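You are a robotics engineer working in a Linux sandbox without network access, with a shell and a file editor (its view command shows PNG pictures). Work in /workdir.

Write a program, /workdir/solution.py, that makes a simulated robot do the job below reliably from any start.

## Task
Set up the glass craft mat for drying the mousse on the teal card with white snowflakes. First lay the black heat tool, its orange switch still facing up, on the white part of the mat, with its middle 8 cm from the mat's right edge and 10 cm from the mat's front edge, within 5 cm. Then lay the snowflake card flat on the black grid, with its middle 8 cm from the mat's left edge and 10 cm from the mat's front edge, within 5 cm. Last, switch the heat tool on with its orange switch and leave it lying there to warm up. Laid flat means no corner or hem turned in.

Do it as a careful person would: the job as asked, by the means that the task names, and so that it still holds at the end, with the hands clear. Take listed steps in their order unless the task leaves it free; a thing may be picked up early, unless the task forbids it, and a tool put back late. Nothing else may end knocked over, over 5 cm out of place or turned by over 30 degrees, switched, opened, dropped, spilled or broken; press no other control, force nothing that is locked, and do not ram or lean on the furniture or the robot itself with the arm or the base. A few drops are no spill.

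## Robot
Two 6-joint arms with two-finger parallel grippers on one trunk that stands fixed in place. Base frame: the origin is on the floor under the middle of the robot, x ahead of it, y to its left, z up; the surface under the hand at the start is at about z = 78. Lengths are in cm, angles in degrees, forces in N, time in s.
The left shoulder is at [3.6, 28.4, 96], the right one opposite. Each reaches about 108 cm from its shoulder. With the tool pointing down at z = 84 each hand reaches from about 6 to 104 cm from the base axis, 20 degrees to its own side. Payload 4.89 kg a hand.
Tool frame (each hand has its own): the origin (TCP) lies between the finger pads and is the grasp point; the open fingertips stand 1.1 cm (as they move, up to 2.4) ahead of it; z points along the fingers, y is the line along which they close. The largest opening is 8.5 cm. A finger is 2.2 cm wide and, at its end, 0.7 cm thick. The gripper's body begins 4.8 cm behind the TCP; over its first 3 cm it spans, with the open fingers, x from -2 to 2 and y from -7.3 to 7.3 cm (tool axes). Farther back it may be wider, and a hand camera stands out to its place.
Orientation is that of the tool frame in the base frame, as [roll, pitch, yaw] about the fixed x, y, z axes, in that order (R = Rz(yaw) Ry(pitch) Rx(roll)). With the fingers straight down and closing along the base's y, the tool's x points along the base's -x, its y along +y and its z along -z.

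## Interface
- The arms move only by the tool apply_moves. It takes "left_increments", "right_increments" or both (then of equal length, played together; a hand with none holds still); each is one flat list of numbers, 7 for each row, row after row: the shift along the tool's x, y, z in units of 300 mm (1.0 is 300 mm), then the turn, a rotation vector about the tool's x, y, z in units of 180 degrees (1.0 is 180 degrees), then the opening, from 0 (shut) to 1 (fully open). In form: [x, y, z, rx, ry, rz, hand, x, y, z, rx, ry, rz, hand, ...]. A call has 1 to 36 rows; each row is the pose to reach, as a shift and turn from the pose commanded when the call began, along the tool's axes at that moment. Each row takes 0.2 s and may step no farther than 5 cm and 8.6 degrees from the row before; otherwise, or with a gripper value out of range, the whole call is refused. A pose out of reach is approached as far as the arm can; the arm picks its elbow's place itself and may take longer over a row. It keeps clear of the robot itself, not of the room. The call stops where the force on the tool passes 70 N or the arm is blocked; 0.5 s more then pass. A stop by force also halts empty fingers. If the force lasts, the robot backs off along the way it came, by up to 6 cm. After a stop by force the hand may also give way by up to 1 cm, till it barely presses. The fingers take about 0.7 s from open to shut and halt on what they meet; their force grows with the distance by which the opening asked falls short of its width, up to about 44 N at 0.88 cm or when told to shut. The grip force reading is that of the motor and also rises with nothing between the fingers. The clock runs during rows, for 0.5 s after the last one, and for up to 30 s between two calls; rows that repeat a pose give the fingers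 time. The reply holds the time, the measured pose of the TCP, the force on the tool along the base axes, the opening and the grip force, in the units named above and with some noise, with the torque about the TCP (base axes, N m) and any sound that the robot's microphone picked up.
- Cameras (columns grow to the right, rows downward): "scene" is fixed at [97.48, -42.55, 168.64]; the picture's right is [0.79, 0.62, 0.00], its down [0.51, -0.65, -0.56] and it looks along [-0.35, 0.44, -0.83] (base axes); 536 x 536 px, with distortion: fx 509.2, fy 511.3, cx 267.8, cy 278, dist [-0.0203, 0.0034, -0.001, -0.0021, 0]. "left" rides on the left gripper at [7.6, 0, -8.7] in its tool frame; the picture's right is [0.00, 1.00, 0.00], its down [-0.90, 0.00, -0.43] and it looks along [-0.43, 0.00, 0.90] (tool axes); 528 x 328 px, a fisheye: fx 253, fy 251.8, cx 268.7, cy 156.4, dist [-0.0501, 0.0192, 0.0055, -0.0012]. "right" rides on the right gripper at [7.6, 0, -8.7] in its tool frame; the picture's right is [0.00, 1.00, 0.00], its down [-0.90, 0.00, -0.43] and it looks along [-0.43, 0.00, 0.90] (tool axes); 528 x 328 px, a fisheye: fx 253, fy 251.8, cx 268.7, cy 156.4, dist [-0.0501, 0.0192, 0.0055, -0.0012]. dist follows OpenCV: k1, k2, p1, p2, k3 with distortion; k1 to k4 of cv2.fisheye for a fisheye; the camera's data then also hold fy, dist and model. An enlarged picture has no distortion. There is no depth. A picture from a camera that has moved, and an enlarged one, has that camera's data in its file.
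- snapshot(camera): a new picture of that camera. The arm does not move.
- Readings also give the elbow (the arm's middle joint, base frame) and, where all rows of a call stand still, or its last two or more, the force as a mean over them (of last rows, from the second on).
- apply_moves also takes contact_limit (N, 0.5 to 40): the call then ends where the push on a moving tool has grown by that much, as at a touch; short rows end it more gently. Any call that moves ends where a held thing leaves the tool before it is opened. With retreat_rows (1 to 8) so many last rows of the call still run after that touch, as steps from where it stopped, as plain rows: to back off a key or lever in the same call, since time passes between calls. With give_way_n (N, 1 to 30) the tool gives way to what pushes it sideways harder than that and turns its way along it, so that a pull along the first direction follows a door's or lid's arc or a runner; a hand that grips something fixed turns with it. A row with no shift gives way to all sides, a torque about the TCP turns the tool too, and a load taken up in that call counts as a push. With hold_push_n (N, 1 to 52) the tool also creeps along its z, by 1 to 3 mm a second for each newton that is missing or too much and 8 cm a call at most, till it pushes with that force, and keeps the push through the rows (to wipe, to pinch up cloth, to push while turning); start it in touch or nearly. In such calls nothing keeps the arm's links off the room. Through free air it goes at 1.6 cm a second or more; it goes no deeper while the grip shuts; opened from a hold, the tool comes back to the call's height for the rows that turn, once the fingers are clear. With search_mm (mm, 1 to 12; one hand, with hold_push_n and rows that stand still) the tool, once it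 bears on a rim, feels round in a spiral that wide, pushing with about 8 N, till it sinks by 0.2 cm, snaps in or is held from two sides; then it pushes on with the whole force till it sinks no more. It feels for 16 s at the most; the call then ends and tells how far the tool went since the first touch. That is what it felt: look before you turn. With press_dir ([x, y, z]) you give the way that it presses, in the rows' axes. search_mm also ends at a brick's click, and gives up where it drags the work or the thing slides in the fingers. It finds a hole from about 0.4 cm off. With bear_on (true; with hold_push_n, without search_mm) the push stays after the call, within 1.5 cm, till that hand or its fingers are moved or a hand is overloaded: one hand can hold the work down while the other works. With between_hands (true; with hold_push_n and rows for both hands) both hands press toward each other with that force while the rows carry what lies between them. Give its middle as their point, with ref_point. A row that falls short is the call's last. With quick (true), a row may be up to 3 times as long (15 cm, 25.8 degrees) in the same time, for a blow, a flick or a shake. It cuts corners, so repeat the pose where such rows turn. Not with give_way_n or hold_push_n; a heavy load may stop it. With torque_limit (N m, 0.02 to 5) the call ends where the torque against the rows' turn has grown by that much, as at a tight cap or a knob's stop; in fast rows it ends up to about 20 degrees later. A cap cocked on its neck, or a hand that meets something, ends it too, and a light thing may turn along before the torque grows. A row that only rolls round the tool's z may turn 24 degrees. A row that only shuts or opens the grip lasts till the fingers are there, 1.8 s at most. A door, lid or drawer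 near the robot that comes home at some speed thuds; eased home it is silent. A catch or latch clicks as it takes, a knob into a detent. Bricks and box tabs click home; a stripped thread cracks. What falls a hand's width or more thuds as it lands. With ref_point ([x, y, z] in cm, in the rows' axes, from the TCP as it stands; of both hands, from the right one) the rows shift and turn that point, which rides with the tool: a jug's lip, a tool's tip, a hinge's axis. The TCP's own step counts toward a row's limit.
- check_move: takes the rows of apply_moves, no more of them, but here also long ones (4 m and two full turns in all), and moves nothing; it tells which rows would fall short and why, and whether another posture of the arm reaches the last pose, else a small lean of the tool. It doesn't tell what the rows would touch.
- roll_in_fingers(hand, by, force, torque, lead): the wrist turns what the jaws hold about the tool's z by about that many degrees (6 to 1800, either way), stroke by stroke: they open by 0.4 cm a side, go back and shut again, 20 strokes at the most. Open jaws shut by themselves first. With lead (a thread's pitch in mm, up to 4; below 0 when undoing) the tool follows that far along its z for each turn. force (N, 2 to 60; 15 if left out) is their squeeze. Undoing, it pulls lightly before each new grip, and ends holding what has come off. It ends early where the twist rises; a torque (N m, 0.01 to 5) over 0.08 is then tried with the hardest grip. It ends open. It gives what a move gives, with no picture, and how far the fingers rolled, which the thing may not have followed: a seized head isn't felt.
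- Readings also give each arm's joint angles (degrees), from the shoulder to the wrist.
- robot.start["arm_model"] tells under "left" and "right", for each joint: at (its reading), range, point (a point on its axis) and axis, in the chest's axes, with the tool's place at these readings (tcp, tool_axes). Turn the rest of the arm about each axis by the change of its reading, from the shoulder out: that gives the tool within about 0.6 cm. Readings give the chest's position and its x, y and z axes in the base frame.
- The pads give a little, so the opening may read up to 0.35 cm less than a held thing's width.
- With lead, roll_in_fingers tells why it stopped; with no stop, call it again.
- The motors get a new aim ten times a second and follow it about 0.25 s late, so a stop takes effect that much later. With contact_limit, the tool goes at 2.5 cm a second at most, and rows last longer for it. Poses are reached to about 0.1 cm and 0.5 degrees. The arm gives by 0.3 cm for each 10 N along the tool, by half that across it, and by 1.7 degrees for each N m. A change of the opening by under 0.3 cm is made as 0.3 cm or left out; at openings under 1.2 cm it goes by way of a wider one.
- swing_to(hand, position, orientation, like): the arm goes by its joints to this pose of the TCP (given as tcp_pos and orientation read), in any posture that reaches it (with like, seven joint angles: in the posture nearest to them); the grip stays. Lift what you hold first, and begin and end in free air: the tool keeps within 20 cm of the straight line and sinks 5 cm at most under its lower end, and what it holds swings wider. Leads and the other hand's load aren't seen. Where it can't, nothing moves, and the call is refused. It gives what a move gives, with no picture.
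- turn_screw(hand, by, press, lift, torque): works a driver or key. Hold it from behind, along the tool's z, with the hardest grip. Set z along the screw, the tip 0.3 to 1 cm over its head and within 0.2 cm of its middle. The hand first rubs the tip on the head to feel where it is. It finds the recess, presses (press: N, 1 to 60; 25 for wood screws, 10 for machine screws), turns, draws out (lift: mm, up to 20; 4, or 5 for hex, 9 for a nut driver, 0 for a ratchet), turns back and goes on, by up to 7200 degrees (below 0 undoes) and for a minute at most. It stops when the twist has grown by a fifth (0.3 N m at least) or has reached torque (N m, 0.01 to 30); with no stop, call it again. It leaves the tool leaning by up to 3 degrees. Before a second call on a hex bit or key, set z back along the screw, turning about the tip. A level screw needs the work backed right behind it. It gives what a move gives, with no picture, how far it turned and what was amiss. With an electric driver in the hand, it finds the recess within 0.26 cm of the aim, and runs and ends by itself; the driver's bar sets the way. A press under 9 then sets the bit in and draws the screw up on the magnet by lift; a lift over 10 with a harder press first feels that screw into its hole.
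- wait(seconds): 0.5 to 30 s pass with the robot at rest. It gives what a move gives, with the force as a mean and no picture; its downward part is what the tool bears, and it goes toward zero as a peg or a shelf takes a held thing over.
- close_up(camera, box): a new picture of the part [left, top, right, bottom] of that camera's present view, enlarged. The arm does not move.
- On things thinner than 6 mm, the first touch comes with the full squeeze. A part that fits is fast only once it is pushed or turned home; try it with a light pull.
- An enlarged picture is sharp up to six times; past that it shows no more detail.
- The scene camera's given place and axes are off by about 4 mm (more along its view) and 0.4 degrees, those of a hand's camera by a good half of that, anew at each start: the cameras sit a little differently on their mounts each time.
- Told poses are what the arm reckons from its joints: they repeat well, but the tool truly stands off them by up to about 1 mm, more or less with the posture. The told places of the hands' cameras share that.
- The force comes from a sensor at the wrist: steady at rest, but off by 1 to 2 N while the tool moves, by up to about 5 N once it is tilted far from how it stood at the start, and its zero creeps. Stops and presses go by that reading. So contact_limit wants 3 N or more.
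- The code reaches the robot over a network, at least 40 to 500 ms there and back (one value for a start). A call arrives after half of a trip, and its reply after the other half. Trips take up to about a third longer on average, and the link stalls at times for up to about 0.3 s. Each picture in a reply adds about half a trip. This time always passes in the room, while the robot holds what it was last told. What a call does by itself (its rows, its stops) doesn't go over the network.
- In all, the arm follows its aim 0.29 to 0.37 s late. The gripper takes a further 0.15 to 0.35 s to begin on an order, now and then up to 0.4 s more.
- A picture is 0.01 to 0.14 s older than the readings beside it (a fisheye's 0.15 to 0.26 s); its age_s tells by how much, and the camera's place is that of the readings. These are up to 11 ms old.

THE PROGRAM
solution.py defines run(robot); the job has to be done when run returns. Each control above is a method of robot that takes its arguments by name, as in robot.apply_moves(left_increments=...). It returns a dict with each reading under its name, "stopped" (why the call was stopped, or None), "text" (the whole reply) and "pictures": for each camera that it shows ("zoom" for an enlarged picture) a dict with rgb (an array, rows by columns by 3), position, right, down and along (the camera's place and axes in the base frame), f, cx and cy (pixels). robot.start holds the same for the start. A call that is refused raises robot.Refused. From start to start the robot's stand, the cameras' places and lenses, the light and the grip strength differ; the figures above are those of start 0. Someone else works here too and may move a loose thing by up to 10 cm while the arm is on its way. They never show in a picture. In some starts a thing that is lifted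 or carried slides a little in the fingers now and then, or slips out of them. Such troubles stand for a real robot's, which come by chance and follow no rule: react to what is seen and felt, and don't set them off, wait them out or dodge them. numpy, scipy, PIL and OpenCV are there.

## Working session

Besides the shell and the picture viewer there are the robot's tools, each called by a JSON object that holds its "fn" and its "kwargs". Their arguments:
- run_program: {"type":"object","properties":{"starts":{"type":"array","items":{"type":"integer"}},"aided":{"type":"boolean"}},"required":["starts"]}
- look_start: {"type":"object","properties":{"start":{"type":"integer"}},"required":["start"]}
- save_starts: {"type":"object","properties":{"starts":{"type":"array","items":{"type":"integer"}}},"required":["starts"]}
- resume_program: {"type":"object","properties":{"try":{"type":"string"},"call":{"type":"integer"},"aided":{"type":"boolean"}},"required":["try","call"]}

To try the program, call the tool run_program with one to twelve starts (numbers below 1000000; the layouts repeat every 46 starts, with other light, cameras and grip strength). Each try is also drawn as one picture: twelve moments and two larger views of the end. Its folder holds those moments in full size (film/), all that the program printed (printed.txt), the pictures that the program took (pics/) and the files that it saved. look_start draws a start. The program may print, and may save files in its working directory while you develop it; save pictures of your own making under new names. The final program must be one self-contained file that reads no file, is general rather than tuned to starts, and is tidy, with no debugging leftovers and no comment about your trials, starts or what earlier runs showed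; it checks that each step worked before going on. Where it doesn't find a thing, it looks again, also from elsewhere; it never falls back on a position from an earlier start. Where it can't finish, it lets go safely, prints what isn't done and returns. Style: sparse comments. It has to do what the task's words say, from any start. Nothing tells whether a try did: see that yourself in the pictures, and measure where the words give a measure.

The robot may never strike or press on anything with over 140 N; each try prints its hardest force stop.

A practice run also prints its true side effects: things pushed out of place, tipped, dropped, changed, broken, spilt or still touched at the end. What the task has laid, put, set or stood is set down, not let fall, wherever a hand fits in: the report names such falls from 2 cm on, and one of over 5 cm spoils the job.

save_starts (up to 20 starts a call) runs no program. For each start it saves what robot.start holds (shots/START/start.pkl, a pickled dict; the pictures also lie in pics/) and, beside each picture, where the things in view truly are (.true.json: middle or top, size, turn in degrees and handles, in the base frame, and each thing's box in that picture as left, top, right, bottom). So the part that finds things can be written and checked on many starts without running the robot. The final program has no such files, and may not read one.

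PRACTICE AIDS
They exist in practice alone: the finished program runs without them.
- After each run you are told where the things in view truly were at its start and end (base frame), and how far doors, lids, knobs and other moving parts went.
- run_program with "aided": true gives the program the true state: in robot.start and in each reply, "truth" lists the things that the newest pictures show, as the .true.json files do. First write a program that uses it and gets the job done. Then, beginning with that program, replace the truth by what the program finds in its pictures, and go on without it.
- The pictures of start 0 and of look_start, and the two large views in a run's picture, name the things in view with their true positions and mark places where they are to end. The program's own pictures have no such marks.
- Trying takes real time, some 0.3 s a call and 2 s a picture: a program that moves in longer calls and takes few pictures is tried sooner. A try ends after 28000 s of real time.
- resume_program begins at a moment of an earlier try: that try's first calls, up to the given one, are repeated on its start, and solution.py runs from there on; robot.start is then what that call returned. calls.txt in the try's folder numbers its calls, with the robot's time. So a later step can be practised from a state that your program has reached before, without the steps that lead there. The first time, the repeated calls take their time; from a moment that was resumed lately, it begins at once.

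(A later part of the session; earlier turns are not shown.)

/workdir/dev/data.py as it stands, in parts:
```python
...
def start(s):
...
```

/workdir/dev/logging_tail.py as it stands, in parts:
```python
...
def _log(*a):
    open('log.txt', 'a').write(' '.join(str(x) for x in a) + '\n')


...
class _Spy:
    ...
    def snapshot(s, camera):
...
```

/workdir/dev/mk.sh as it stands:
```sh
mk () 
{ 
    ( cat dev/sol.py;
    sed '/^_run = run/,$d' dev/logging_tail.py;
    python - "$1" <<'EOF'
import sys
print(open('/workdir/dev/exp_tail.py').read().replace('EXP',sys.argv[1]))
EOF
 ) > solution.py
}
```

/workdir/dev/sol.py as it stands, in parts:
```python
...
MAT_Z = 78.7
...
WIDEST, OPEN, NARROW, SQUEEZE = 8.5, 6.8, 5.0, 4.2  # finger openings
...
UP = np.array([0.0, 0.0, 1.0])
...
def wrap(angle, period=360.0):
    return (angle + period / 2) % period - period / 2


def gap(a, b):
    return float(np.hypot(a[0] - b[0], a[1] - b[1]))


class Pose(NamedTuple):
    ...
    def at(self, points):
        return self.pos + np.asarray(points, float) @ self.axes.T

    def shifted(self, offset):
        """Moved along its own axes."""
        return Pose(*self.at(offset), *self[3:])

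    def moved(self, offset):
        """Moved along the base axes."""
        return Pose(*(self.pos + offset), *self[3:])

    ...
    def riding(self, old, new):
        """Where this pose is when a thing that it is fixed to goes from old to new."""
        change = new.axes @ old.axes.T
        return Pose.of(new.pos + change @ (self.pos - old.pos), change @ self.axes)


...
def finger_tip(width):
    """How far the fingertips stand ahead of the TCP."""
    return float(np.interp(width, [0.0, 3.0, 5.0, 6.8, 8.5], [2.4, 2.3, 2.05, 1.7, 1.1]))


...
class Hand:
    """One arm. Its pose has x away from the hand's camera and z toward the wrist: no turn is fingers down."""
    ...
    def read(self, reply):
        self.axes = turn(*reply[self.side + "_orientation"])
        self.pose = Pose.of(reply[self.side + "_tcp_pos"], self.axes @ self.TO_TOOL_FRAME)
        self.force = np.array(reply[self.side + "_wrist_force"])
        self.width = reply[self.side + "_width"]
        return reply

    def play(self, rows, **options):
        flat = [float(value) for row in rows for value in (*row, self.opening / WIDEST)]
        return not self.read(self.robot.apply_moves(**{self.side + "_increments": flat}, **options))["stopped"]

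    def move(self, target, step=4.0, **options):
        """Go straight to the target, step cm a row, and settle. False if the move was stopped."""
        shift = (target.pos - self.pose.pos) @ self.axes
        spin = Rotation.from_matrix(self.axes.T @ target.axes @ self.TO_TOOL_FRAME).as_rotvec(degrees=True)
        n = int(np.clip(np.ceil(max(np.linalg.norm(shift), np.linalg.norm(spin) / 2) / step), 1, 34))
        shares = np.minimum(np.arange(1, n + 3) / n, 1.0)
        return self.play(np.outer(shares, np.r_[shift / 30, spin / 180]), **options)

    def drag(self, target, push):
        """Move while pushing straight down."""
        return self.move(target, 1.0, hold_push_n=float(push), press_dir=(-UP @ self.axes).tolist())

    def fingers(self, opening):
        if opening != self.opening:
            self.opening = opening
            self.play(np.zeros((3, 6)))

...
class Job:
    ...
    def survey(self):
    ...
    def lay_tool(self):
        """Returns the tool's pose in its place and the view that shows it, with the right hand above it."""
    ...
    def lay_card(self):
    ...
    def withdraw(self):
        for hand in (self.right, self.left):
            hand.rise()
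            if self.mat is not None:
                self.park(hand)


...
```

View /tmp/a.png

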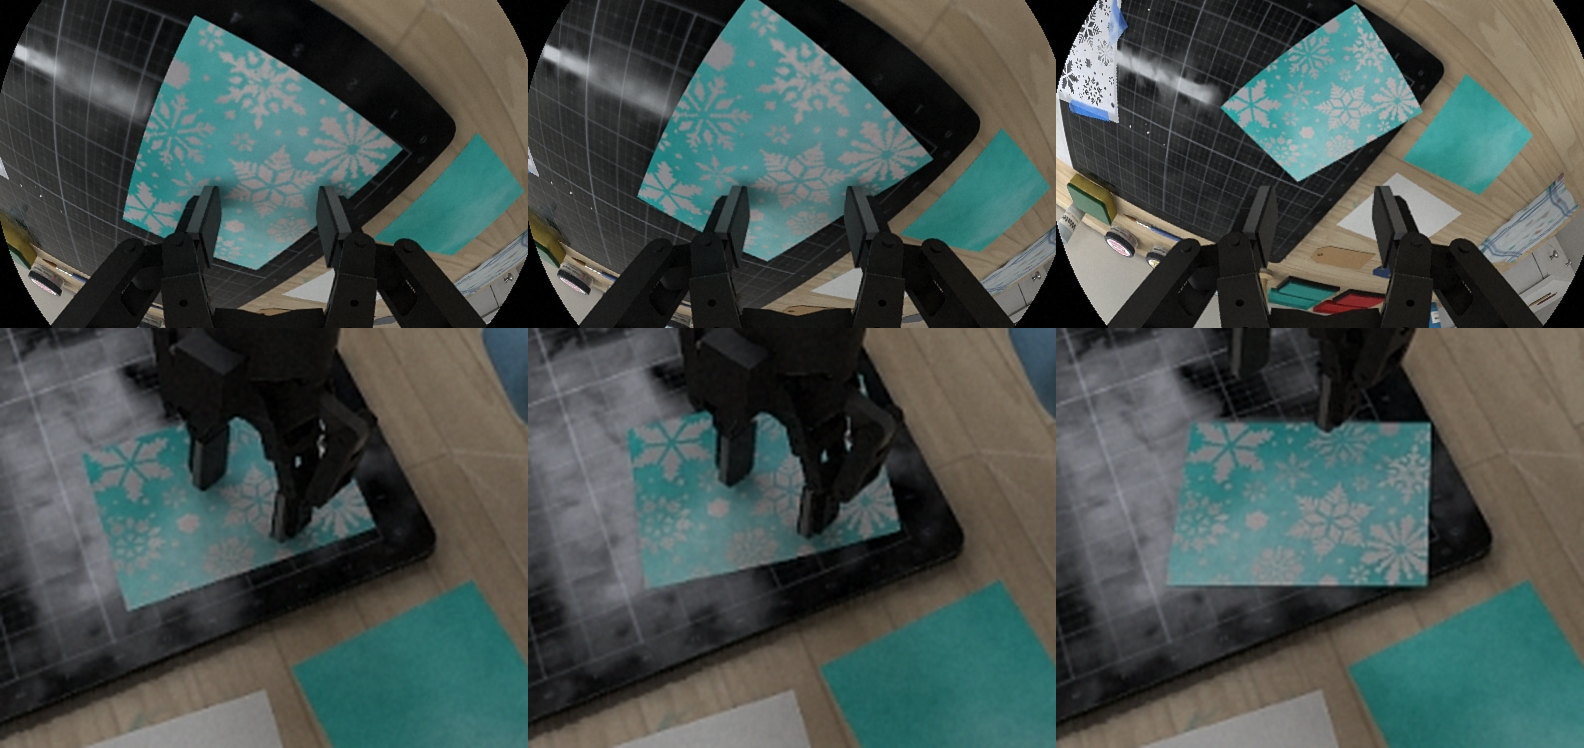

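```bash
cd /workdir && python - <<'E'
import glob,re,ast
for f in sorted(glob.glob('runs/02[3-6]*/log.txt')):
    L=open(f).read().splitlines()
    g=lambda k,i: ast.literal_eval(re.search(r'\[.*?\]',[l for l in L if k in l and 'None None' not in l][i])[0])
    print(f.split('start')[1][:-8],round(g('find_card',-1)[5]-g('find_mat',-1)[5],1),end=' | ')
E
grep -A16 bare_spot runs/025_start28/log.txt | cut -c1-150
cat > dev/exp_tail.py <<'E'

def run(robot):
    raw=robot
    robot=_Spy(robot)
    robot.start=raw.wait(seconds=0.5) if 'left_tcp_pos' not in raw.start else raw.start
    h=Hand(robot,'left')
    def tell(tag=''):
        r=raw.snapshot(camera='left')
        t=[t for t in r.get('truth',[]) if t['name']=='teal snowflake card']
        for e in t:
            c=np.array(e['own_corners']); d=c[1]-c[0]
            print(tag,np.round(h.pose,2)[:3],h.force,h.width,e['centre'],'yaw',round(np.degrees(np.arctan2(d[1],d[0])),1),c[:,2])
    EXP
E
source dev/mk.sh; mk "tell()
    for i in range(4): h.move(h.pose.moved(0.2*UP),0.1); tell()
    raw.wait(seconds=4); tell('wait')
    h.fingers(6.8); tell('open'); h.fingers(5.0); tell('narrow')
    for i in range(7): h.move(h.pose.moved(0.7*UP),0.2); tell()"
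```

```text
14 -2.2 | 15 -0.3 | 16 -0.5 | 17 -0.7 | 18 -0.0 | 22 -1.0 | 32 -4.0 | 39 -1.1 | 19 0.5 | 20 -0.2 | 21 -1.4 | 32 -0.2 | 23 -1.0 | 24 0.2 | 25 -0.7 | 26 0.0 | 27 -1.1 | 28 -8.9 | 29 -1.1 | 30 -0.5 | 31 0.4 | 33 0.8 | 34 -0.6 | 35 -0.9 | 36 -0.5 | 37 0.5 | 38 -1.0 | 40 -0.9 | 41 -1.0 | 42 -0.7 | 43 -2.0 | 44 -0.4 | 45 -0.1 | 46 0.0 | 47 -0.4 | 48 0.4 |    # bare_spot [76.63, -1.17, 78.7] None 
43 L 3 [77.33, -3.24, 93.89] [-179.9, 11.9, 122.8] F [-0.9, 0.4, 1.0] w 5.05 0.1    t 73.1
44 L 9 [77.04, -1.71, 81.97] [-179.9, 11.9, 122.8] F [-0.5, -0.1, 0.6] w 5.05 0.0    t 75.9
45 snap left
   # card_is_at True [2120.0, 1.0, 0.0] 
46 L 35 [77.04, -1.75, 81.05] [179.6, 11.8, 123.2] F [-1.0, 0.1, 1.9] w 5.05 0.4 {'contact_limit': 3.0} STOP stopped in row 22 (left hand): the force 
47 L 3 [77.05, -1.75, 81.03] [179.7, 11.9, 123.2] F [-1.1, 0.4, 5.2] w 5.05 1.1 {'hold_push_n': 4.6}   t 83.5
48 L 7 [75.68, 2.07, 81.02] [179.9, 12.0, 123.3] F [-1.2, -0.9, 4.2] w 5.05 1.0 {'hold_push_n': 4.6}   t 85.9
49 snap left
   # card_is_at True [1961.0, 1.0, 0.01] 
50 L 27 [69.9, 13.37, 81.03] [180.0, 12.2, 172.4] F [0.1, -1.4, 4.4] w 5.05 0.9 {'hold_push_n': 4.6}   t 93.0
51 snap left
   # card_is_at True [1968.0, 0.99, 0.02] 
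52 L 8 [69.9, 13.35, 81.41] [179.9, 12.1, 172.3] F [-0.8, -0.4, -0.9] w 5.05 0.0    t 96.2
53 L 7 [69.85, 13.38, 90.78] [179.9, 12.1, 172.3] F [-0.1, -1.0, -0.4] w 5.05 0.0    t 98.7
54 L 5 [71.28, 12.93, 93.87] [179.8, 12.1, 156.2] F [-0.4, -0.3, -0.7] w 5.05 0.0    t 100.8
55 L 3 [71.28, 12.93, 93.86] [179.8, 12.1, 156.2] F [-0.3, -0.3, -0.8] w 6.85 0.1    t 103.0
```

{"fn": "resume_program", "kwargs": {"try": "028_start13", "call": 92, "aided": true}}

```text
start 13: the program ran to its end; ended at 184 s after 29 calls; force stops 0; side effects: snow card is still touched; picture: runs/030_start13/film.png
truly, at the start (base frame, cm): heat tool middle [70.6, -9.1, 81.3], turned 48.0 degrees; white mixing field top [72.3, -26.7, 78.7], turned -87.0 degrees; teal snowflake card middle [77.0, 3.6, 78.7], its own corners [[68.3, 4.9, 78.7], [78.1, -5.2, 78.8], [85.8, 2.4, 78.7], [76.0, 12.4, 78.7]], 100% lying open; black grid top [70.1, 20.2, 78.7], turned -87.0 degrees; heat tool switch middle [68.3, -11.7, 84.1], turned to -0.0 degrees (shut 0.0, open 14.0); craft spatula middle [47.3, -12.4, 78.6], turned 3.0 degrees; wire stand middle [74.8, -11.2, 81.3], turned to 0.0 degrees (shut 0.0, open 65.0); plain teal card middle [63.7, 36.9, 78.0], its own corners [[57.5, 43.3, 78.0], [59.2, 29.4, 78.0], [69.9, 30.6, 78.0], [68.3, 44.5, 78.0]], 100% lying open; right tape strip middle [75.0, -14.3, 78.9], turned -87.0 degrees
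truly, at the end (base frame, cm): heat tool middle [72.7, -24.8, 81.3], turned -8.0 degrees; white mixing field top [72.3, -26.7, 78.7], turned -87.0 degrees; teal snowflake card middle [69.3, 18.8, 83.9], its own corners [[61.9, 14.9, 86.8], [75.0, 12.2, 82.8], [76.7, 22.8, 81.1], [63.4, 25.4, 84.8]], 99% lying open; black grid top [70.1, 20.2, 78.7], turned -87.0 degrees; heat tool switch middle [69.2, -24.4, 84.1], turned to 0.0 degrees (shut 0.0, open 14.0); plain teal card middle [63.7, 36.9, 78.0], its own corners [[57.5, 43.3, 78.0], [59.2, 29.4, 78.0], [69.9, 30.6, 78.0], [68.3, 44.5, 78.0]], 100% lying open; white card middle [77.2, 38.1, 78.0], its own corners [[72.1, 45.3, 78.0], [71.5, 31.3, 78.0], [82.3, 30.9, 78.0], [82.9, 44.9, 78.0]], 100% lying open; left tape strip middle [70.4, -0.9, 78.9], turned -87.0 degrees; glass craft mat middle [79.5, -1.7, 78.3], turned -87.0 degrees; brown gift tag middle [89.3, 36.7, 78.1], turned -79.0 degrees; wire stand middle [73.2, -29.5, 81.1], turned to 0.0 degrees (shut 0.0, open 65.0); snowflake stencil middle [74.1, -6.8, 78.7], turned -81.0 degrees; far tape strip middle [82.6, -4.2, 78.9], turned -87.0 degrees; right tape strip middle [75.0, -14.3, 78.9], turned -87.0 degrees; heat tool cord middle [69.0, -40.9, 78.8]; ink blender middle [101.7, 28.8, 81.4], turned -87.0 degrees
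truly, parts that move: heat tool switch turns from 0 (shut) to 14 (open) degrees: -0 at the start, -0 to -0 on the way, 0 at the end; wire stand turns from 0 (shut) to 65 (open) degrees: 0 at the start, 0 to 0 on the way, 0 at the end
 [68.89 20.79 81.03] [ 0.8 -0.7  3.8] 5.04 [70.1, 19.4, 78.7] yaw 0.0 [78.7 78.7 78.7 78.8]
 [68.88 20.79 81.05] [ 0.6 -0.8  0.9] 5.04 [70.0, 19.4, 78.7] yaw 0.0 [78.7 78.7 78.7 78.8]
 [68.89 20.78 81.25] [ 0.7 -0.5  0. ] 5.04 [69.7, 19.1, 78.9] yaw -4.9 [79.3 78.7 78.7 79.1]
 [68.89 20.78 81.51] [ 0.2 -0.2  0. ] 5.04 [69.5, 18.9, 79.2] yaw -8.7 [80.  78.8 78.7 79.5]
 [68.9  20.78 81.7 ] [ 0.3 -0.4 -0.3] 5.04 [69.5, 18.9, 79.3] yaw -8.7 [80.3 78.9 78.7 79.7]
wait [68.9  20.78 81.7 ] [ 0.3 -0.4 -0.3] 5.04 [69.5, 18.9, 79.3] yaw -8.7 [80.3 78.9 78.7 79.7]
open [68.9  20.77 81.69] [ 0.3 -0.5 -0.1] 6.84 [68.9, 19.6, 79.6] yaw -9.1 [80.8 78.9 78.7 80.1]
narrow [68.9  20.78 81.69] [ 0.4 -0.5 -0.3] 5.04 [69.5, 18.9, 79.3] yaw -8.2 [80.3 78.9 78.7 79.7]
 [68.9  20.79 82.37] [ 0.1 -0.2 -0.2] 5.04 [69.4, 18.9, 79.9] yaw -9.2 [81.2 79.1 78.7 80.4]
 [68.91 20.77 83.09] [ 0.  -0.7 -0.6] 5.04 [69.4, 18.9, 80.5] yaw -10.1 [82.4 79.6 78.7 81.2]
 [68.89 20.8  83.8 ] [ 0.  -0.7 -0.3] 5.04 [69.3, 18.9, 81.2] yaw -11.1 [83.7 80.1 78.7 82. ]
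 [68.9  20.79 84.48] [ 0.2 -0.3 -0.2] 5.04 [69.3, 18.8, 81.9] yaw -11.6 [84.7 80.8 79.  82.7]
 [68.89 20.82 85.18] [ 0.2 -0.6  0. ] 5.04 [69.3, 18.8, 82.6] yaw -11.6 [85.5 81.5 79.7 83.4]
 [68.88 20.82 85.9 ] [ 0.3 -0.2 -0.1] 5.04 [69.3, 18.8, 83.3] yaw -11.6 [86.2 82.2 80.4 84.1]
 [68.87 20.8  86.54] [ 0.2 -0.4 -0.3] 5.04 [69.3, 18.8, 84.0] yaw -11.6 [86.8 82.8 81.1 84.8]
```

```bash
cd /workdir && source dev/mk.sh; mk "tell()
    base=h.pose
    def rock(side,ang):
        tip=Pose(*base.at((-FINGER_WIDTH/2, side*(NARROW/2+FINGER_THICKNESS), -finger_tip(NARROW))),yaw=base.yaw)
        return base.riding(tip, tip._replace(roll=-side*ang))
    h.move(base.moved(0.6*UP),0.1); tell('up')
    h.move(base,0.05); tell('down')
    h.move(base.moved(0.6*UP),0.1); tell('up')
    h.move(base,0.05); tell('down')
    for a in (3,6,10):
        h.move(rock(-1,a),0.2); tell('rock %d'%a)
        h.move(h.pose.moved(0.6*UP),0.1); tell('up')
        h.move(rock(-1,a),0.05); tell('down')
    h.move(h.pose.moved(0.6*UP),0.1); h.rise(); tell()"
```

```text
(no output)
```

{"fn": "resume_program", "kwargs": {"try": "028_start13", "call": 92, "aided": true}}

```text
start 13: the program ran to its end; ended at 197 s after 30 calls; force stops 0; side effects: snow card is still touched; picture: runs/031_start13/film.png
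truly, at the start (base frame, cm): heat tool middle [70.6, -9.1, 81.3], turned 48.0 degrees; white mixing field top [72.3, -26.7, 78.7], turned -87.0 degrees; teal snowflake card middle [77.0, 3.6, 78.7], its own corners [[68.3, 4.9, 78.7], [78.1, -5.2, 78.8], [85.8, 2.4, 78.7], [76.0, 12.4, 78.7]], 100% lying open; black grid top [70.1, 20.2, 78.7], turned -87.0 degrees; heat tool switch middle [68.3, -11.7, 84.1], turned to -0.0 degrees (shut 0.0, open 14.0); craft spatula middle [47.3, -12.4, 78.6], turned 3.0 degrees; wire stand middle [74.8, -11.2, 81.3], turned to 0.0 degrees (shut 0.0, open 65.0); plain teal card middle [63.7, 36.9, 78.0], its own corners [[57.5, 43.3, 78.0], [59.2, 29.4, 78.0], [69.9, 30.6, 78.0], [68.3, 44.5, 78.0]], 100% lying open; right tape strip middle [75.0, -14.3, 78.9], turned -87.0 degrees
truly, at the end (base frame, cm): heat tool middle [72.7, -24.8, 81.3], turned -8.0 degrees; white mixing field top [72.3, -26.7, 78.7], turned -87.0 degrees; teal snowflake card middle [69.3, 18.8, 88.0], its own corners [[62.1, 14.6, 90.7], [74.9, 12.4, 85.6], [76.5, 23.1, 85.2], [63.6, 25.2, 90.0]], 98% lying open; black grid top [70.1, 20.2, 78.7], turned -87.0 degrees; heat tool switch middle [69.2, -24.4, 84.1], turned to 0.0 degrees (shut 0.0, open 14.0); plain teal card middle [63.7, 36.9, 78.0], its own corners [[57.5, 43.3, 78.0], [59.2, 29.4, 78.0], [69.9, 30.6, 78.0], [68.3, 44.5, 78.0]], 100% lying open; white card middle [77.2, 38.1, 78.0], its own corners [[72.1, 45.3, 78.0], [71.5, 31.3, 78.0], [82.3, 30.9, 78.0], [82.9, 44.9, 78.0]], 100% lying open; left tape strip middle [70.4, -0.9, 78.9], turned -87.0 degrees; glass craft mat middle [79.5, -1.7, 78.3], turned -87.0 degrees; wire stand middle [73.2, -29.5, 81.1], turned to 0.0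 degrees (shut 0.0, open 65.0); brown gift tag middle [89.3, 36.7, 78.1], turned -79.0 degrees; snowflake stencil middle [74.1, -6.8, 78.7], turned -81.0 degrees; far tape strip middle [82.6, -4.2, 78.9], turned -87.0 degrees; right tape strip middle [75.0, -14.3, 78.9], turned -87.0 degrees; heat tool cord middle [69.0, -40.9, 78.8]; pearl mousse jar middle [85.1, -18.1, 80.2], turned -12.0 degrees
truly, parts that move: heat tool switch turns from 0 (shut) to 14 (open) degrees: -0 at the start, -0 to -0 on the way, 0 at the end; wire stand turns from 0 (shut) to 65 (open) degrees: 0 at the start, 0 to 0 on the way, 0 at the end
 [68.89 20.79 81.03] [ 0.8 -0.7  3.8] 5.04 [70.1, 19.4, 78.7] yaw 0.0 [78.7 78.7 78.7 78.8]
up [68.94 20.77 81.45] [ 0.1 -0.7  0.2] 5.04 [69.7, 19.1, 79.1] yaw -5.8 [79.7 78.7 78.7 79.3]
down [68.84 20.82 81.14] [ 0.4 -0.9  0.3] 5.04 [69.6, 19.1, 78.8] yaw -5.3 [79.  78.7 78.7 79. ]
up [68.89 20.71 81.54] [ 0.4 -0.6  0. ] 5.04 [69.5, 18.9, 79.2] yaw -8.2 [79.9 78.8 78.7 79.4]
down [68.87 20.85 81.07] [-0.1 -0.2  1.5] 5.04 [69.4, 19.0, 78.8] yaw -8.7 [78.8 78.7 78.7 78.9]
rock 3 [69.   20.71 81.2 ] [ 0.3 -0.8  0.5] 5.04 [69.5, 18.9, 78.9] yaw -9.0 [79.  78.7 78.7 79.4]
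up [68.93 20.62 81.73] [ 0.3 -0.4  0. ] 5.04 [69.4, 18.8, 79.3] yaw -8.7 [80.2 78.7 78.7 80. ]
down [69.   20.77 81.21] [ 0.3 -1.   1.2] 5.04 [69.5, 19.0, 78.9] yaw -8.7 [79.  78.7 78.7 79.5]
rock 6 [69.02 20.55 81.42] [ 0.5 -0.5  0.7] 5.04 [69.4, 18.9, 79.0] yaw -8.7 [79.2 78.7 78.7 80. ]
up [69.02 20.54 81.96] [ 0.8 -0.3  0.2] 5.04 [69.4, 18.9, 79.5] yaw -8.3 [80.3 78.7 78.7 80.6]
down [69.03 20.54 81.46] [ 0.5 -0.3  0.5] 5.04 [69.4, 18.9, 79.0] yaw -8.7 [79.4 78.7 78.7 80.1]
rock 10 [69.13 20.49 81.56] [ 0.5 -0.6  1.6] 5.04 [69.5, 18.9, 79.1] yaw -8.6 [79.1 78.7 78.8 80.6]
up [69.09 20.47 82.07] [ 0.5 -0.9  0.2] 5.04 [69.4, 18.9, 79.5] yaw -8.3 [80.2 78.7 78.7 81.1]
down [69.22 20.43 81.59] [ 0.4 -0.7  1. ] 5.04 [69.5, 18.9, 79.1] yaw -8.7 [79.2 78.7 78.8 80.8]
 [69.15 20.41 90.7 ] [ 0.3 -1.   0.3] 5.04 [69.3, 18.8, 88.0] yaw -9.8 [90.7 85.6 85.2 90. ]
```

```bash
cd /workdir && cat > dev/cling_tail.py <<'E'

# test harness: many short drags of the card, counting how often it clings to a fingertip
VARIANTS = VARS
def run(robot):
    k = int(round(robot.start['left_tcp_pos'][0] * 100)) % 1000
    lean, push, rel0, relw, N = VARIANTS[k % 6]
    rng = np.random.default_rng(k + SEED)
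    spy = _Spy(robot); job = Job(spy); job.survey(); job.lay_tool(); job.lay_card()
    h = job.left; h.fingers(NARROW)
    home = job.mat.shifted((-5, 18, 0))
    def true():
        e = [t for t in robot.snapshot(camera='left')['truth'] if t['name'] == 'teal snowflake card'][0]
        c = np.array(e['own_corners']); d = c[1] - c[0]
        return Pose(*e['centre'][:2], MAT_Z, yaw=np.degrees(np.arctan2(d[1], d[0]))), c[:, 2].max() - MAT_Z
    out = []
    for i in range(N):
        card, _ = true()
        rel = rel0 + rng.uniform(-relw, relw)
        spot = (rng.uniform(-2.5, 2.5), rng.uniform(-1.2, 1.2), 0)
        touch = Pose(*card.at(spot), 0, -lean, card.yaw + rel).shifted((np.sign(lean) * 1.1, 0, finger_tip(NARROW)))
        if h.pose.z > 90: h.move(touch.moved(5 * UP))
        h.move(touch.moved(0.5 * UP), 2.0); p = max(push + h.force[2], 1.0)
        h.move(touch.moved(-0.5 * UP), 0.05, contact_limit=3.0)
        h.drag(h.pose, p)
        goal = home.shifted((0, 2 * (-1) ** i, 0))._replace(yaw=-20 - rel0 + 12 * (-1) ** i)
        h.drag(h.pose.riding(card, goal), p); f = h.force[2]
        down = h.pose
        h.move(h.pose.moved(0.7 * UP), 0.1)
        c, z = true()
        _log('@@', i, np.round(spot[:2], 2), round(rel), f, 'z', round(z, 1), 'dyaw', round(wrap(c.yaw - goal.yaw), 1), 'err', round(gap(c, goal), 1))
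        if z > 0.25:
            how = 'stuck'
            for name in ('jerk', 'flat', 'heel', 'heel2', 'shake', 'shake', 'shake'):
                up = down.moved(0.7 * UP)
                if name == 'jerk':
                    h.move(up.moved(1.5 * UP)); h.move(up, 1.0)
                elif name == 'shake':
                    h.play([[0, 0, -0.15, 0, 0, 0.1], [0, 0, -0.02, 0, 0, 0]] * 4 + [[0, 0, -0.02, 0, 0, 0]] * 2, quick=True); h.move(up, 1.0)
                else:
                    b = {'flat': 0, 'heel': 15, 'heel2': 30}[name]
                    mid = down.shifted((0, 0, -finger_tip(NARROW)))
                    t = Pose(mid.x, mid.y, MAT_Z, 0, b, down.yaw).shifted((0, 0, finger_tip(NARROW))).moved(1.1 * np.sin(np.radians(b)) * UP)
                    h.move(t.moved(0.6 * UP), 1.0); h.move(t.moved(-0.5 * UP), 0.05, contact_limit=3.0); h.drag(h.pose, p); h.move(h.pose.moved(0.7 * UP), 0.1)
                if true()[1] <= 0.25:
                    how = name; break
            out.append((i, np.round(spot[:2], 1).tolist(), round(rel), round(wrap(h.pose.yaw - c.yaw)), how))
            if how == 'stuck': break
        h.move(h.pose.moved(1.0 * UP))
    print(VARIANTS[k % 6], 'trials', i + 1, out)
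    job.withdraw()
E
(cat dev/sol.py dev/logging_tail.py; sed 's/VARS/{5:(12,4,0,10,50),1:(0,4,0,10,50),2:(12,4,-45,10,50),0:(28,4,0,10,50)}/; s/SEED/0/' dev/cling_tail.py) > solution.py
```

```text
(no output)
```

{"fn": "run_program", "kwargs": {"starts": [0,1,13,17], "aided": true}}

```text
start 0: the program ran to its end; ended at 901 s after 476 calls; force stops 0; side effects: none; picture: runs/032_start0/film.png
truly, at the start (base frame, cm): heat tool middle [74.4, -8.6, 81.3], turned 45.0 degrees; white mixing field top [75.2, -26.3, 78.7], turned -90.0 degrees; teal snowflake card middle [81.6, 3.7, 78.7], its own corners [[72.9, 5.4, 78.7], [82.1, -5.1, 78.8], [90.2, 1.9, 78.7], [81.0, 12.5, 78.7]], 100% lying open; black grid top [75.5, 20.7, 78.7], turned -90.0 degrees; heat tool switch middle [71.9, -11.1, 84.1], turned to -0.0 degrees (shut 0.0, open 14.0); craft spatula middle [50.9, -10.6, 78.6], turned 0.0 degrees; plain teal card middle [70.2, 37.7, 78.0], its own corners [[64.4, 44.4, 78.0], [65.2, 30.4, 78.0], [76.0, 31.1, 78.0], [75.1, 45.0, 78.0]], 100% lying open
truly, at the end (base frame, cm): heat tool middle [75.3, -24.1, 81.3], turned -12.0 degrees; white mixing field top [75.2, -26.3, 78.7], turned -90.0 degrees; teal snowflake card middle [78.9, 14.2, 78.7], its own corners [[70.1, 13.2, 78.7], [82.1, 5.9, 78.7], [87.7, 15.2, 78.7], [75.7, 22.4, 78.7]], 100% lying open; black grid top [75.5, 20.7, 78.7], turned -90.0 degrees; heat tool switch middle [71.8, -23.4, 84.1], turned to 0.0 degrees (shut 0.0, open 14.0); wire stand middle [75.5, -28.8, 81.1], turned to 0.0 degrees (shut 0.0, open 65.0); right tape strip middle [78.5, -14.1, 78.9], turned -90.0 degrees; heat tool cord middle [71.4, -40.4, 78.8]; pearl mousse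 jar middle [88.3, -18.4, 80.2], turned -15.0 degrees; plain teal card middle [70.2, 37.7, 78.0], its own corners [[64.4, 44.4, 78.0], [65.2, 30.4, 78.0], [76.0, 31.1, 78.0], [75.1, 45.0, 78.0]], 100% lying open; snowflake stencil middle [78.0, -6.5, 78.7], turned -84.0 degrees; left tape strip middle [74.7, -0.5, 78.9], turned -90.0 degrees; white card middle [83.7, 38.1, 78.0], its own corners [[79.0, 45.6, 78.0], [77.6, 31.6, 78.0], [88.4, 30.6, 78.0], [89.7, 44.6, 78.0]], 100% lying open; far tape strip middle [86.7, -4.4, 78.9], turned -90.0 degrees; craft spatula middle [50.9, -10.6, 78.6], turned 0.0 degrees; pearl jar lid middle [96.1, -27.2, 79.4], turned -90.0 degrees
truly, parts that move: heat tool switch turns from 0 (shut) to 14 (open) degrees: -0 at the start, -0 to -0 on the way, 0 at the end; wire stand turns from 0 (shut) to 65 (open) degrees: 0 at the start, 0 to 0 on the way, 0 at the end
(12, 4, 0, 10, 50) trials 50 []

start 1: the program ran to its end; ended at 818 s after 480 calls; force stops 15, the hardest at 114 N; side effects: none; picture: runs/032_start1/film.png
truly, at the start (base frame, cm): heat tool middle [70.1, -8.4, 81.3], turned 49.0 degrees; white mixing field top [72.1, -26.1, 78.7], turned -86.0 degrees; teal snowflake card middle [76.3, 4.3, 78.7], its own corners [[67.5, 5.5, 78.7], [77.5, -4.4, 78.8], [85.1, 3.2, 78.7], [75.1, 13.1, 78.7]], 100% lying open; black grid top [69.1, 20.9, 78.7], turned -86.0 degrees; heat tool switch middle [67.8, -11.1, 84.1], turned to -0.0 degrees (shut 0.0, open 14.0); craft spatula middle [46.8, -12.1, 78.6], turned 4.0 degrees; left tape strip middle [69.7, -0.3, 78.9], turned -86.0 degrees; wire stand middle [74.3, -10.5, 81.3], turned to 0.0 degrees (shut 0.0, open 65.0); plain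 teal card middle [62.5, 37.5, 78.0], its own corners [[56.2, 43.7, 78.0], [58.1, 29.8, 78.0], [68.8, 31.2, 78.0], [66.9, 45.1, 78.0]], 100% lying open; right tape strip middle [74.5, -13.6, 78.9], turned -86.0 degrees
truly, at the end (base frame, cm): heat tool middle [72.1, -23.6, 81.3], turned -5.0 degrees; white mixing field top [72.1, -26.1, 78.7], turned -86.0 degrees; teal snowflake card middle [72.8, 14.6, 78.7], its own corners [[64.0, 13.7, 78.7], [76.0, 6.4, 78.8], [81.6, 15.6, 78.7], [69.7, 22.9, 78.7]], 100% lying open; black grid top [69.1, 20.9, 78.7], turned -86.0 degrees; heat tool switch middle [68.6, -23.4, 84.1], turned to 0.0 degrees (shut 0.0, open 14.0); wire stand middle [72.8, -28.3, 81.1], turned to 0.0 degrees (shut 0.0, open 65.0); right tape strip middle [74.5, -13.6, 78.9], turned -86.0 degrees; heat tool cord middle [68.8, -40.2, 78.8]; pearl mousse jar middle [84.7, -17.2, 80.2], turned -11.0 degrees; plain teal card middle [62.5, 37.5, 78.0], its own corners [[56.2, 43.7, 78.0], [58.1, 29.8, 78.0], [68.8, 31.2, 78.0], [66.9, 45.1, 78.0]], 100% lying open; snowflake stencil middle [73.5, -6.1, 78.7], turned -80.0 degrees; left tape strip middle [69.7, -0.3, 78.9], turned -86.0 degrees; white card middle [75.9, 38.8, 78.0], its own corners [[70.7, 46.0, 78.0], [70.4, 32.0, 78.0], [81.2, 31.7, 78.0], [81.5, 45.7, 78.0]], 100% lying open; far tape strip middle [82.0, -3.4, 78.9], turned -86.0 degrees; craft spatula middle [46.8, -12.1, 78.6], turned 4.0 degrees; pearl jar lid middle [93.1, -25.4, 79.4], turned -86.0 degrees
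truly, parts that move: heat tool switch turns from 0 (shut) to 14 (open) degrees: -0 at the start, -0 to -0 on the way, 0 at the end; wire stand turns from 0 (shut) to 65 (open) degrees: 0 at the start, 0 to 0 on the way, 0 at the end
(0, 4, 0, 10, 50) trials 50 [(17, [-1.6, -1.0], 4, 0, 'heel2'), (25, [-0.2, -0.7], 2, 0, 'jerk')]

start 13: the program ran to its end; ended at 837 s after 461 calls; force stops 0; side effects: none; picture: runs/032_start13/film.png
truly, at the start (base frame, cm): heat tool middle [70.6, -9.1, 81.3], turned 48.0 degrees; white mixing field top [72.3, -26.7, 78.7], turned -87.0 degrees; teal snowflake card middle [77.0, 3.6, 78.7], its own corners [[68.3, 4.9, 78.7], [78.1, -5.2, 78.8], [85.8, 2.4, 78.7], [76.0, 12.4, 78.7]], 100% lying open; black grid top [70.1, 20.2, 78.7], turned -87.0 degrees; heat tool switch middle [68.3, -11.7, 84.1], turned to -0.0 degrees (shut 0.0, open 14.0); craft spatula middle [47.3, -12.4, 78.6], turned 3.0 degrees; wire stand middle [74.8, -11.2, 81.3], turned to 0.0 degrees (shut 0.0, open 65.0); plain teal card middle [63.7, 36.9, 78.0], its own corners [[57.5, 43.3, 78.0], [59.2, 29.4, 78.0], [69.9, 30.6, 78.0], [68.3, 44.5, 78.0]], 100% lying open; right tape strip middle [75.0, -14.3, 78.9], turned -87.0 degrees
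truly, at the end (base frame, cm): heat tool middle [72.8, -24.5, 81.3], turned -6.0 degrees; white mixing field top [72.3, -26.7, 78.7], turned -87.0 degrees; teal snowflake card middle [73.8, 13.8, 78.7], its own corners [[68.3, 6.9, 78.7], [81.9, 10.2, 78.7], [79.3, 20.7, 78.7], [65.7, 17.3, 78.7]], 100% lying open; black grid top [70.1, 20.2, 78.7], turned -87.0 degrees; heat tool switch middle [69.3, -24.2, 84.1], turned to -0.0 degrees (shut 0.0, open 14.0); wire stand middle [73.4, -29.1, 81.1], turned to 0.0 degrees (shut 0.0, open 65.0); right tape strip middle [75.0, -14.3, 78.9], turned -87.0 degrees; heat tool cord middle [69.0, -40.9, 78.8]; pearl mousse jar middle [85.1, -18.1, 80.2], turned -12.0 degrees; plain teal card middle [63.7, 36.9, 78.0], its own corners [[57.5, 43.3, 78.0], [59.2, 29.4, 78.0], [69.9, 30.6, 78.0], [68.3, 44.5, 78.0]], 100% lying open; snowflake stencil middle [74.1, -6.8, 78.7], turned -81.0 degrees; left tape strip middle [70.4, -0.9, 78.9], turned -87.0 degrees; white card middle [77.2, 38.1, 78.0], its own corners [[72.1, 45.3, 78.0], [71.5, 31.3, 78.0], [82.3, 30.9, 78.0], [82.9, 44.9, 78.0]], 100% lying open; far tape strip middle [82.6, -4.2, 78.9], turned -87.0 degrees; pearl jar lid middle [93.4, -26.4, 79.4], turned -87.0 degrees; glass craft mat middle [79.5, -1.7, 78.3], turned -87.0 degrees
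truly, parts that move: heat tool switch turns from 0 (shut) to 14 (open) degrees: -0 at the start, -0 to -0 on the way, -0 at the end; wire stand turns from 0 (shut) to 65 (open) degrees: 0 at the start, 0 to 0 on the way, 0 at the end
(12, 4, -45, 10, 50) trials 50 []

start 17: the program ran to its end; ended at 868 s after 461 calls; force stops 0; side effects: none; picture: runs/032_start17/film.png
truly, at the start (base frame, cm): heat tool middle [69.4, -17.6, 81.3], turned 41.0 degrees; white mixing field top [68.9, -35.3, 78.7], turned -95.0 degrees; teal snowflake card middle [77.4, -5.8, 78.7], its own corners [[68.9, -3.5, 78.7], [77.3, -14.7, 78.8], [85.9, -8.2, 78.7], [77.5, 3.0, 78.7]], 100% lying open; black grid top [72.6, 11.5, 78.7], turned -95.0 degrees; heat tool switch middle [66.8, -19.9, 84.1], turned to -0.0 degrees (shut 0.0, open 14.0); plain teal card middle [68.5, 28.9, 78.0], its own corners [[63.2, 36.0, 78.0], [63.0, 22.0, 78.0], [73.8, 21.9, 78.0], [74.0, 35.9, 78.0]], 100% lying open; white card middle [82.0, 28.3, 78.0], its own corners [[77.8, 36.1, 78.0], [75.5, 22.3, 78.0], [86.2, 20.5, 78.0], [88.5, 34.3, 78.0]], 100% lying open; left tape strip middle [70.3, -9.5, 78.9], turned -95.0 degrees
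truly, at the end (base frame, cm): heat tool middle [69.2, -33.4, 81.3], turned -15.0 degrees; white mixing field top [68.9, -35.3, 78.7], turned -95.0 degrees; teal snowflake card middle [75.5, 4.4, 78.7], its own corners [[66.7, 3.6, 78.7], [78.6, -3.8, 78.7], [84.3, 5.3, 78.7], [72.4, 12.7, 78.7]], 100% lying open; black grid top [72.6, 11.5, 78.7], turned -95.0 degrees; heat tool switch middle [65.8, -32.6, 84.1], turned to 0.0 degrees (shut 0.0, open 14.0); wire stand middle [69.1, -38.1, 81.1], turned to 0.0 degrees (shut 0.0, open 65.0); right tape strip middle [73.1, -23.3, 78.9], turned -95.0 degrees; heat tool cord middle [63.6, -48.9, 78.8]; pearl mousse jar middle [82.6, -28.4, 80.2], turned -20.0 degrees; plain teal card middle [68.5, 28.9, 78.0], its own corners [[63.2, 36.0, 78.0], [63.0, 22.0, 78.0], [73.8, 21.9, 78.0], [74.0, 35.9, 78.0]], 100% lying open; snowflake stencil middle [73.1, -15.8, 78.7], turned -88.0 degrees; left tape strip middle [70.3, -9.5, 78.9], turned -95.0 degrees; white card middle [82.0, 28.3, 78.0], its own corners [[77.8, 36.1, 78.0], [75.5, 22.3, 78.0], [86.2, 20.5, 78.0], [88.5, 34.3, 78.0]], 100% lying open; far tape strip middle [81.9, -14.3, 78.9], turned -95.0 degrees; pearl jar lid middle [89.8, -37.7, 79.4], turned -95.0 degrees; glass craft mat middle [79.2, -11.5, 78.3], turned -95.0 degrees
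truly, parts that move: heat tool switch turns from 0 (shut) to 14 (open) degrees: -0 at the start, -0 to -0 on the way, 0 at the end; wire stand turns from 0 (shut) to 65 (open) degrees: 0 at the start, 0 to 0 on the way, 0 at the end
(28, 4, 0, 10, 50) trials 50 []
```

```bash
cd /workdir; for s in 0 1 13 17; do echo "start $s"; grep '@@' runs/032_start$s/log.txt | awk '{for(i=1;i<=NF;i++) if($i=="dyaw") printf "%s ",$(i+1)}'; echo; done; grep STOP runs/032_start1/log.txt | grep -v 'changed by as much' | head -4 | cut -c1-230; grep -B7 '@@ 17 ' runs/032_start1/log.txt | cut -c1-200;  grep -B7 '@@ 25 ' runs/032_start1/log.txt | cut -c1-200
```

```text
start 0
33.8 0.1 0.2 -0.4 -0.2 1.6 -0.7 0.1 -0.7 0.7 -0.7 0.5 0.2 0.7 -1.0 1.4 -0.6 0.5 -1.5 0.1 -0.2 0.1 0.2 1.0 -0.7 1.0 -1.0 0.7 -0.2 -0.8 -1.1 -0.1 -0.6 0.5 -0.2 1.0 -1.4 0.1 0.2 0.1 -0.7 0.1 0.6 -1.3 -1.1 1.0 -1.1 0.1 -1.1 0.7 
start 1
-0.2 21.7 -0.2 1.4 -0.2 1.6 0.2 0.1 -2.7 0.5 0.2 1.2 -0.2 2.5 -1.9 22.5 -0.2 3.6 -4.0 0.7 -0.2 -0.2 -1.1 0.5 -1.4 2.0 -0.7 -0.4 -1.5 1.2 -23.5 10.2 0.2 24.6 0.2 23.8 -4.0 0.5 -23.3 0.5 0.2 8.0 -15.5 0.7 6.8 30.8 0.2 25.0 -1.1 1.0 
start 13
0.2 0.6 -0.1 1.9 -0.1 -0.2 -0.1 0.1 -0.5 -1.0 -0.1 0.1 -0.5 0.5 -0.1 2.3 -0.1 1.0 0.2 1.1 0.1 0.6 -0.1 -0.2 -0.1 -0.2 -0.1 -0.2 0.1 0.6 -0.7 0.6 -0.1 0.2 -0.1 -0.2 0.2 -0.2 -0.5 1.0 -0.7 -0.2 -1.0 -0.2 0.4 -0.2 -0.1 0.6 -0.1 0.6 
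start 17
0.2 2.0 -3.1 0.1 -1.0 0.5 -0.2 -0.4 -1.1 1.0 -0.7 -3.7 0.6 -1.3 -1.5 0.5 -0.7 1.0 -1.1 2.0 0.2 0.7 -0.2 -0.4 0.2 0.7 -0.2 -1.3 -0.2 0.5 1.4 1.2 -0.7 0.8 -1.9 1.0 1.0 0.5 -0.6 0.5 3.1 0.7 -0.2 2.5 -0.2 -0.2 -7.3 0.1 1.4 0.1 
59 L 23 [69.51, 20.9, 80.86] [179.9, -0.1, -167.5] F [-0.6, -1.2, 2.9] w 5.04 0.3 {'contact_limit': 3.0} STOP stopped in row 13 (left hand): the force on the tool passed its limit at 77 N (t  t 96.8
67 L 14 [73.53, 18.8, 80.87] [179.9, 0.0, 163.0] F [-0.4, -1.0, 4.3] w 5.04 0.2 {'hold_push_n': 4.8} STOP stopped in row 2 (left hand): the force on the tool passed its limit at 108 N (t  t 113.6
151 L 14 [74.04, 17.32, 80.88] [-180.0, 0.1, 171.0] F [-1.0, -1.5, 3.8] w 4.93 0.0 {'hold_push_n': 4.2} STOP stopped in row 2 (left hand): the force on the tool passed its limit at 106 N (t  t 312.9
181 L 23 [70.89, 14.31, 80.91] [179.9, 0.1, 161.0] F [-1.2, -0.5, 4.6] w 4.93 0.3 {'contact_limit': 3.0} STOP stopped in row 12 (left hand): the force on the tool passed its limit at 90 N (t  t 384.1
@@ 16 [-1.84 -0.73] 8 5.4 z 0.1 dyaw -0.2 err 0.0
159 L 3 [70.16, 18.12, 82.37] [179.9, -0.1, -179.6] F [-0.6, -1.0, -0.3] w 4.93 0.2    t 329.7
160 L 4 [70.49, 17.91, 81.26] [179.9, -0.1, 175.6] F [-0.5, -0.5, 0.1] w 4.93 0.1    t 331.5
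161 L 23 [70.42, 17.81, 80.78] [-180.0, 0.0, 175.2] F [-0.2, -0.6, 1.0] w 4.93 0.3 {'contact_limit': 3.0} STOP stopped in row 14 (left hand): the force on the tool changed by as much as was a  t 335.0
162 L 3 [70.4, 17.82, 80.78] [-180.0, 0.1, 175.2] F [1.0, -2.3, 4.2] w 4.93 0.6 {'hold_push_n': 4.1}   t 336.4
163 L 14 [70.51, 14.68, 80.91] [-179.8, 0.4, 151.7] F [-0.9, 0.3, 4.9] w 4.93 0.0 {'hold_push_n': 4.1}   t 340.0
164 L 10 [70.5, 14.63, 81.43] [-179.8, 0.3, 151.7] F [-0.2, -0.2, 0.0] w 4.93 0.1    t 342.8
@@ 17 [-1.57 -0.97] 4 4.9 z 1.9 dyaw 3.6 err 0.2
@@ 24 [-0.82  0.55] 3 4.8 z 0.1 dyaw -1.4 err 0.3
221 L 3 [71.37, 19.19, 82.34] [180.0, -0.2, 174.6] F [-0.1, -1.2, -0.1] w 4.93 0.1    t 479.3
222 L 3 [72.1, 17.8, 81.31] [180.0, -0.2, 173.1] F [-0.6, -0.2, 0.4] w 4.93 0.1    t 480.9
223 L 24 [72.12, 17.77, 80.79] [-179.9, 0.1, 172.7] F [0.1, -0.5, 0.5] w 4.93 0.0 {'contact_limit': 3.0} STOP stopped in row 16 (left hand): the force on the tool changed by as much as was a  t 484.6
224 L 3 [72.12, 17.76, 80.78] [-180.0, 0.1, 172.7] F [-0.9, 0.1, 4.8] w 4.93 0.4 {'hold_push_n': 4.4}   t 486.1
225 L 14 [71.99, 14.17, 80.93] [-180.0, 0.0, 150.4] F [-1.2, 0.4, 5.2] w 4.96 1.2 {'hold_push_n': 4.4}   t 489.6
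226 L 10 [71.96, 14.11, 81.43] [-179.7, -0.1, 150.3] F [-0.5, -0.6, 0.4] w 4.93 0.1    t 492.4
@@ 25 [-0.17 -0.71] 2 5.2 z 2.2 dyaw 2.0 err 0.2
```

```bash
cd /workdir && sed -n '/find_card/,/@@ 1 /p' runs/032_start0/log.txt | cut -c1-190
```

```text
   # find_card [82.17, 3.53, 78.7, 0.0, 0.0, -48.37] [[82.0, 4.0, [15.2, 11.5], 1.13, 0.79]] {'centre': [81.6, 3.7, 78.7]}
56 L 9 [81.77, 4.08, 93.86] [-179.8, 11.9, 129.6] F [-0.3, -0.1, 0.6] w 6.84 0.1    t 82.8
57 snap left
   # find_card [81.91, 3.32, 78.7, 0.0, 0.0, -48.99] [[82.0, 3.0, [14.6, 11.3], 1.08, 0.91]] {'centre': [81.6, 3.7, 78.7]}
   # bare_spot [80.8, 5.81, 78.7] None 
58 L 3 [81.75, 4.06, 93.89] [-179.9, 11.9, 129.6] F [-0.3, -0.1, 0.7] w 5.04 0.1    t 85.2
59 L 9 [81.27, 5.29, 81.91] [179.7, 12.3, 129.0] F [-0.3, -0.1, 0.9] w 5.04 0.1    t 87.9
60 snap left
   # card_is_at True [2127.0, 1.0, 0.0] {'centre': [81.6, 3.7, 78.7]}
61 L 34 [81.23, 5.27, 81.02] [-179.9, 11.9, 129.1] F [-0.2, 0.0, 1.4] w 5.04 0.1 {'contact_limit': 3.0} STOP stopped in row 24 (left hand): the force on the tool changed by as much as was a 
62 L 3 [81.24, 5.27, 81.01] [180.0, 12.0, 129.1] F [-0.7, 0.3, 4.6] w 5.04 0.7 {'hold_push_n': 4.9}   t 95.2
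63 L 7 [79.94, 9.07, 81.01] [-180.0, 12.1, 129.0] F [0.5, -0.7, 5.3] w 5.04 0.2 {'hold_push_n': 4.9}   t 97.5
64 snap left
   # card_is_at True [1973.0, 1.0, 0.0] {'centre': [80.3, 7.5, 78.7]}
65 L 26 [74.03, 21.07, 81.02] [179.8, 12.0, 176.9] F [0.0, -1.3, 5.3] w 5.04 0.1 {'hold_push_n': 4.9}   t 103.9
66 snap left
   # card_is_at True [1985.0, 1.0, 0.0] {'centre': [75.4, 20.2, 78.7]}
67 L 8 [73.94, 21.05, 81.38] [179.8, 12.0, 176.9] F [0.0, -0.4, -0.4] w 5.04 0.0    t 106.7
68 L 7 [73.98, 21.05, 90.67] [179.8, 12.0, 176.9] F [-0.3, -0.2, -0.6] w 5.04 0.1    t 108.9
69 L 4 [75.22, 20.32, 93.91] [-179.8, 11.7, 162.8] F [-0.4, -0.1, -0.5] w 5.04 0.1    t 110.6
70 L 3 [75.22, 20.32, 93.91] [-179.8, 11.7, 162.9] F [-0.3, 0.0, -0.6] w 6.84 0.1    t 112.5
71 snap left
   # find_card [75.87, 20.09, 78.7, 0.0, 0.0, -1.32] [[76.0, 20.0, [14.7, 11.4], 1.1, 0.9]] {'centre': [75.3, 20.2, 78.7]}
72 L 6 [70.03, 20.28, 108.67] [179.9, 10.2, 179.0] F [-0.4, -0.1, -0.6] w 6.84 0.1    t 114.9
73 L 3 [70.04, 20.29, 108.67] [179.9, 10.2, 179.0] F [-0.2, -0.3, -0.9] w 5.04 0.1    t 116.8
74 L 8 [77.41, 19.35, 85.92] [-179.9, 11.9, 171.6] F [-0.6, -0.1, 0.7] w 5.04 0.0    t 119.6
75 L 5 [77.36, 19.43, 81.43] [-179.9, 11.9, 172.1] F [-0.4, -0.2, 0.6] w 5.04 0.0    t 121.4
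76 L 22 [77.36, 19.39, 80.93] [179.8, 12.2, 172.0] F [-0.1, -0.1, 1.0] w 5.04 0.2 {'contact_limit': 3.0} STOP stopped in row 15 (left hand): the force on the tool changed by as much as was a
77 L 3 [77.36, 19.39, 80.92] [179.9, 12.3, 172.0] F [-1.3, 0.2, 5.9] w 5.04 1.0 {'hold_push_n': 4.6}   t 126.7
78 L 7 [80.84, 17.11, 80.97] [179.5, 12.2, 165.1] F [-1.0, -0.3, 4.9] w 5.04 0.6 {'hold_push_n': 4.6}   t 129.0
79 L 10 [80.79, 17.11, 81.39] [179.8, 12.1, 165.1] F [-0.8, -0.2, 0.0] w 5.04 0.1    t 131.8
@@ 0 [ 1.42 -0.67] -7 4.9 z 0.0 dyaw 33.8 err 3.2
80 L 3 [80.78, 17.12, 82.41] [179.8, 12.1, 165.1] F [-0.5, -0.3, -0.6] w 5.04 0.0    t 133.6
81 L 10 [79.03, 22.23, 81.48] [-179.9, 12.2, -163.2] F [-0.5, -0.8, -0.4] w 5.04 0.1    t 136.8
82 L 23 [79.04, 22.21, 80.93] [-179.9, 12.2, -163.2] F [-1.0, -0.6, 0.2] w 5.04 0.2 {'contact_limit': 3.0} STOP stopped in row 12 (left hand): the force on the tool changed by as much as was
83 L 3 [79.06, 22.2, 80.92] [180.0, 11.9, -163.2] F [-1.3, -0.7, 3.3] w 5.04 0.7 {'hold_push_n': 3.6}   t 141.4
84 L 31 [81.72, 12.91, 81.01] [179.7, 12.0, 138.9] F [-0.3, 1.4, 3.4] w 5.04 1.4 {'hold_push_n': 3.6}   t 148.5
85 L 10 [81.72, 12.9, 81.55] [179.8, 12.0, 139.0] F [0.0, 0.1, -0.5] w 5.04 0.1    t 151.3
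@@ 1 [2.47 0.75] -9 3.4 z 0.0 dyaw 0.1 err 0.1
```

```bash
cd /workdir && source dev/mk.sh; mk "tell()
    down=h.pose; goal=Pose(70.1,19.4,78.7,0,0,1)
    def check(tag):
        h.move(h.pose.moved(0.6*UP),0.1); h.move(h.pose.moved(1.4*UP)); tell(tag); print(card_is_at(h.look(),goal),DBG['card_at'])
    check('jerk')
    tip=down.at((0,0,-finger_tip(NARROW)))
    for b in (20,-35,30):
        t=Pose(*tip[:2],MAT_Z+FINGER_WIDTH/2*abs(np.sin(np.radians(b))),0,b,down.yaw).shifted((0,0,finger_tip(NARROW)))
        h.move(t.moved(0.6*UP),2.0); tell('over'); h.move(t.moved(-0.5*UP),0.05,contact_limit=3.0); tell('down')
        check('heel %d'%b)
    h.rise(); tell()"
```

```text
(no output)
```

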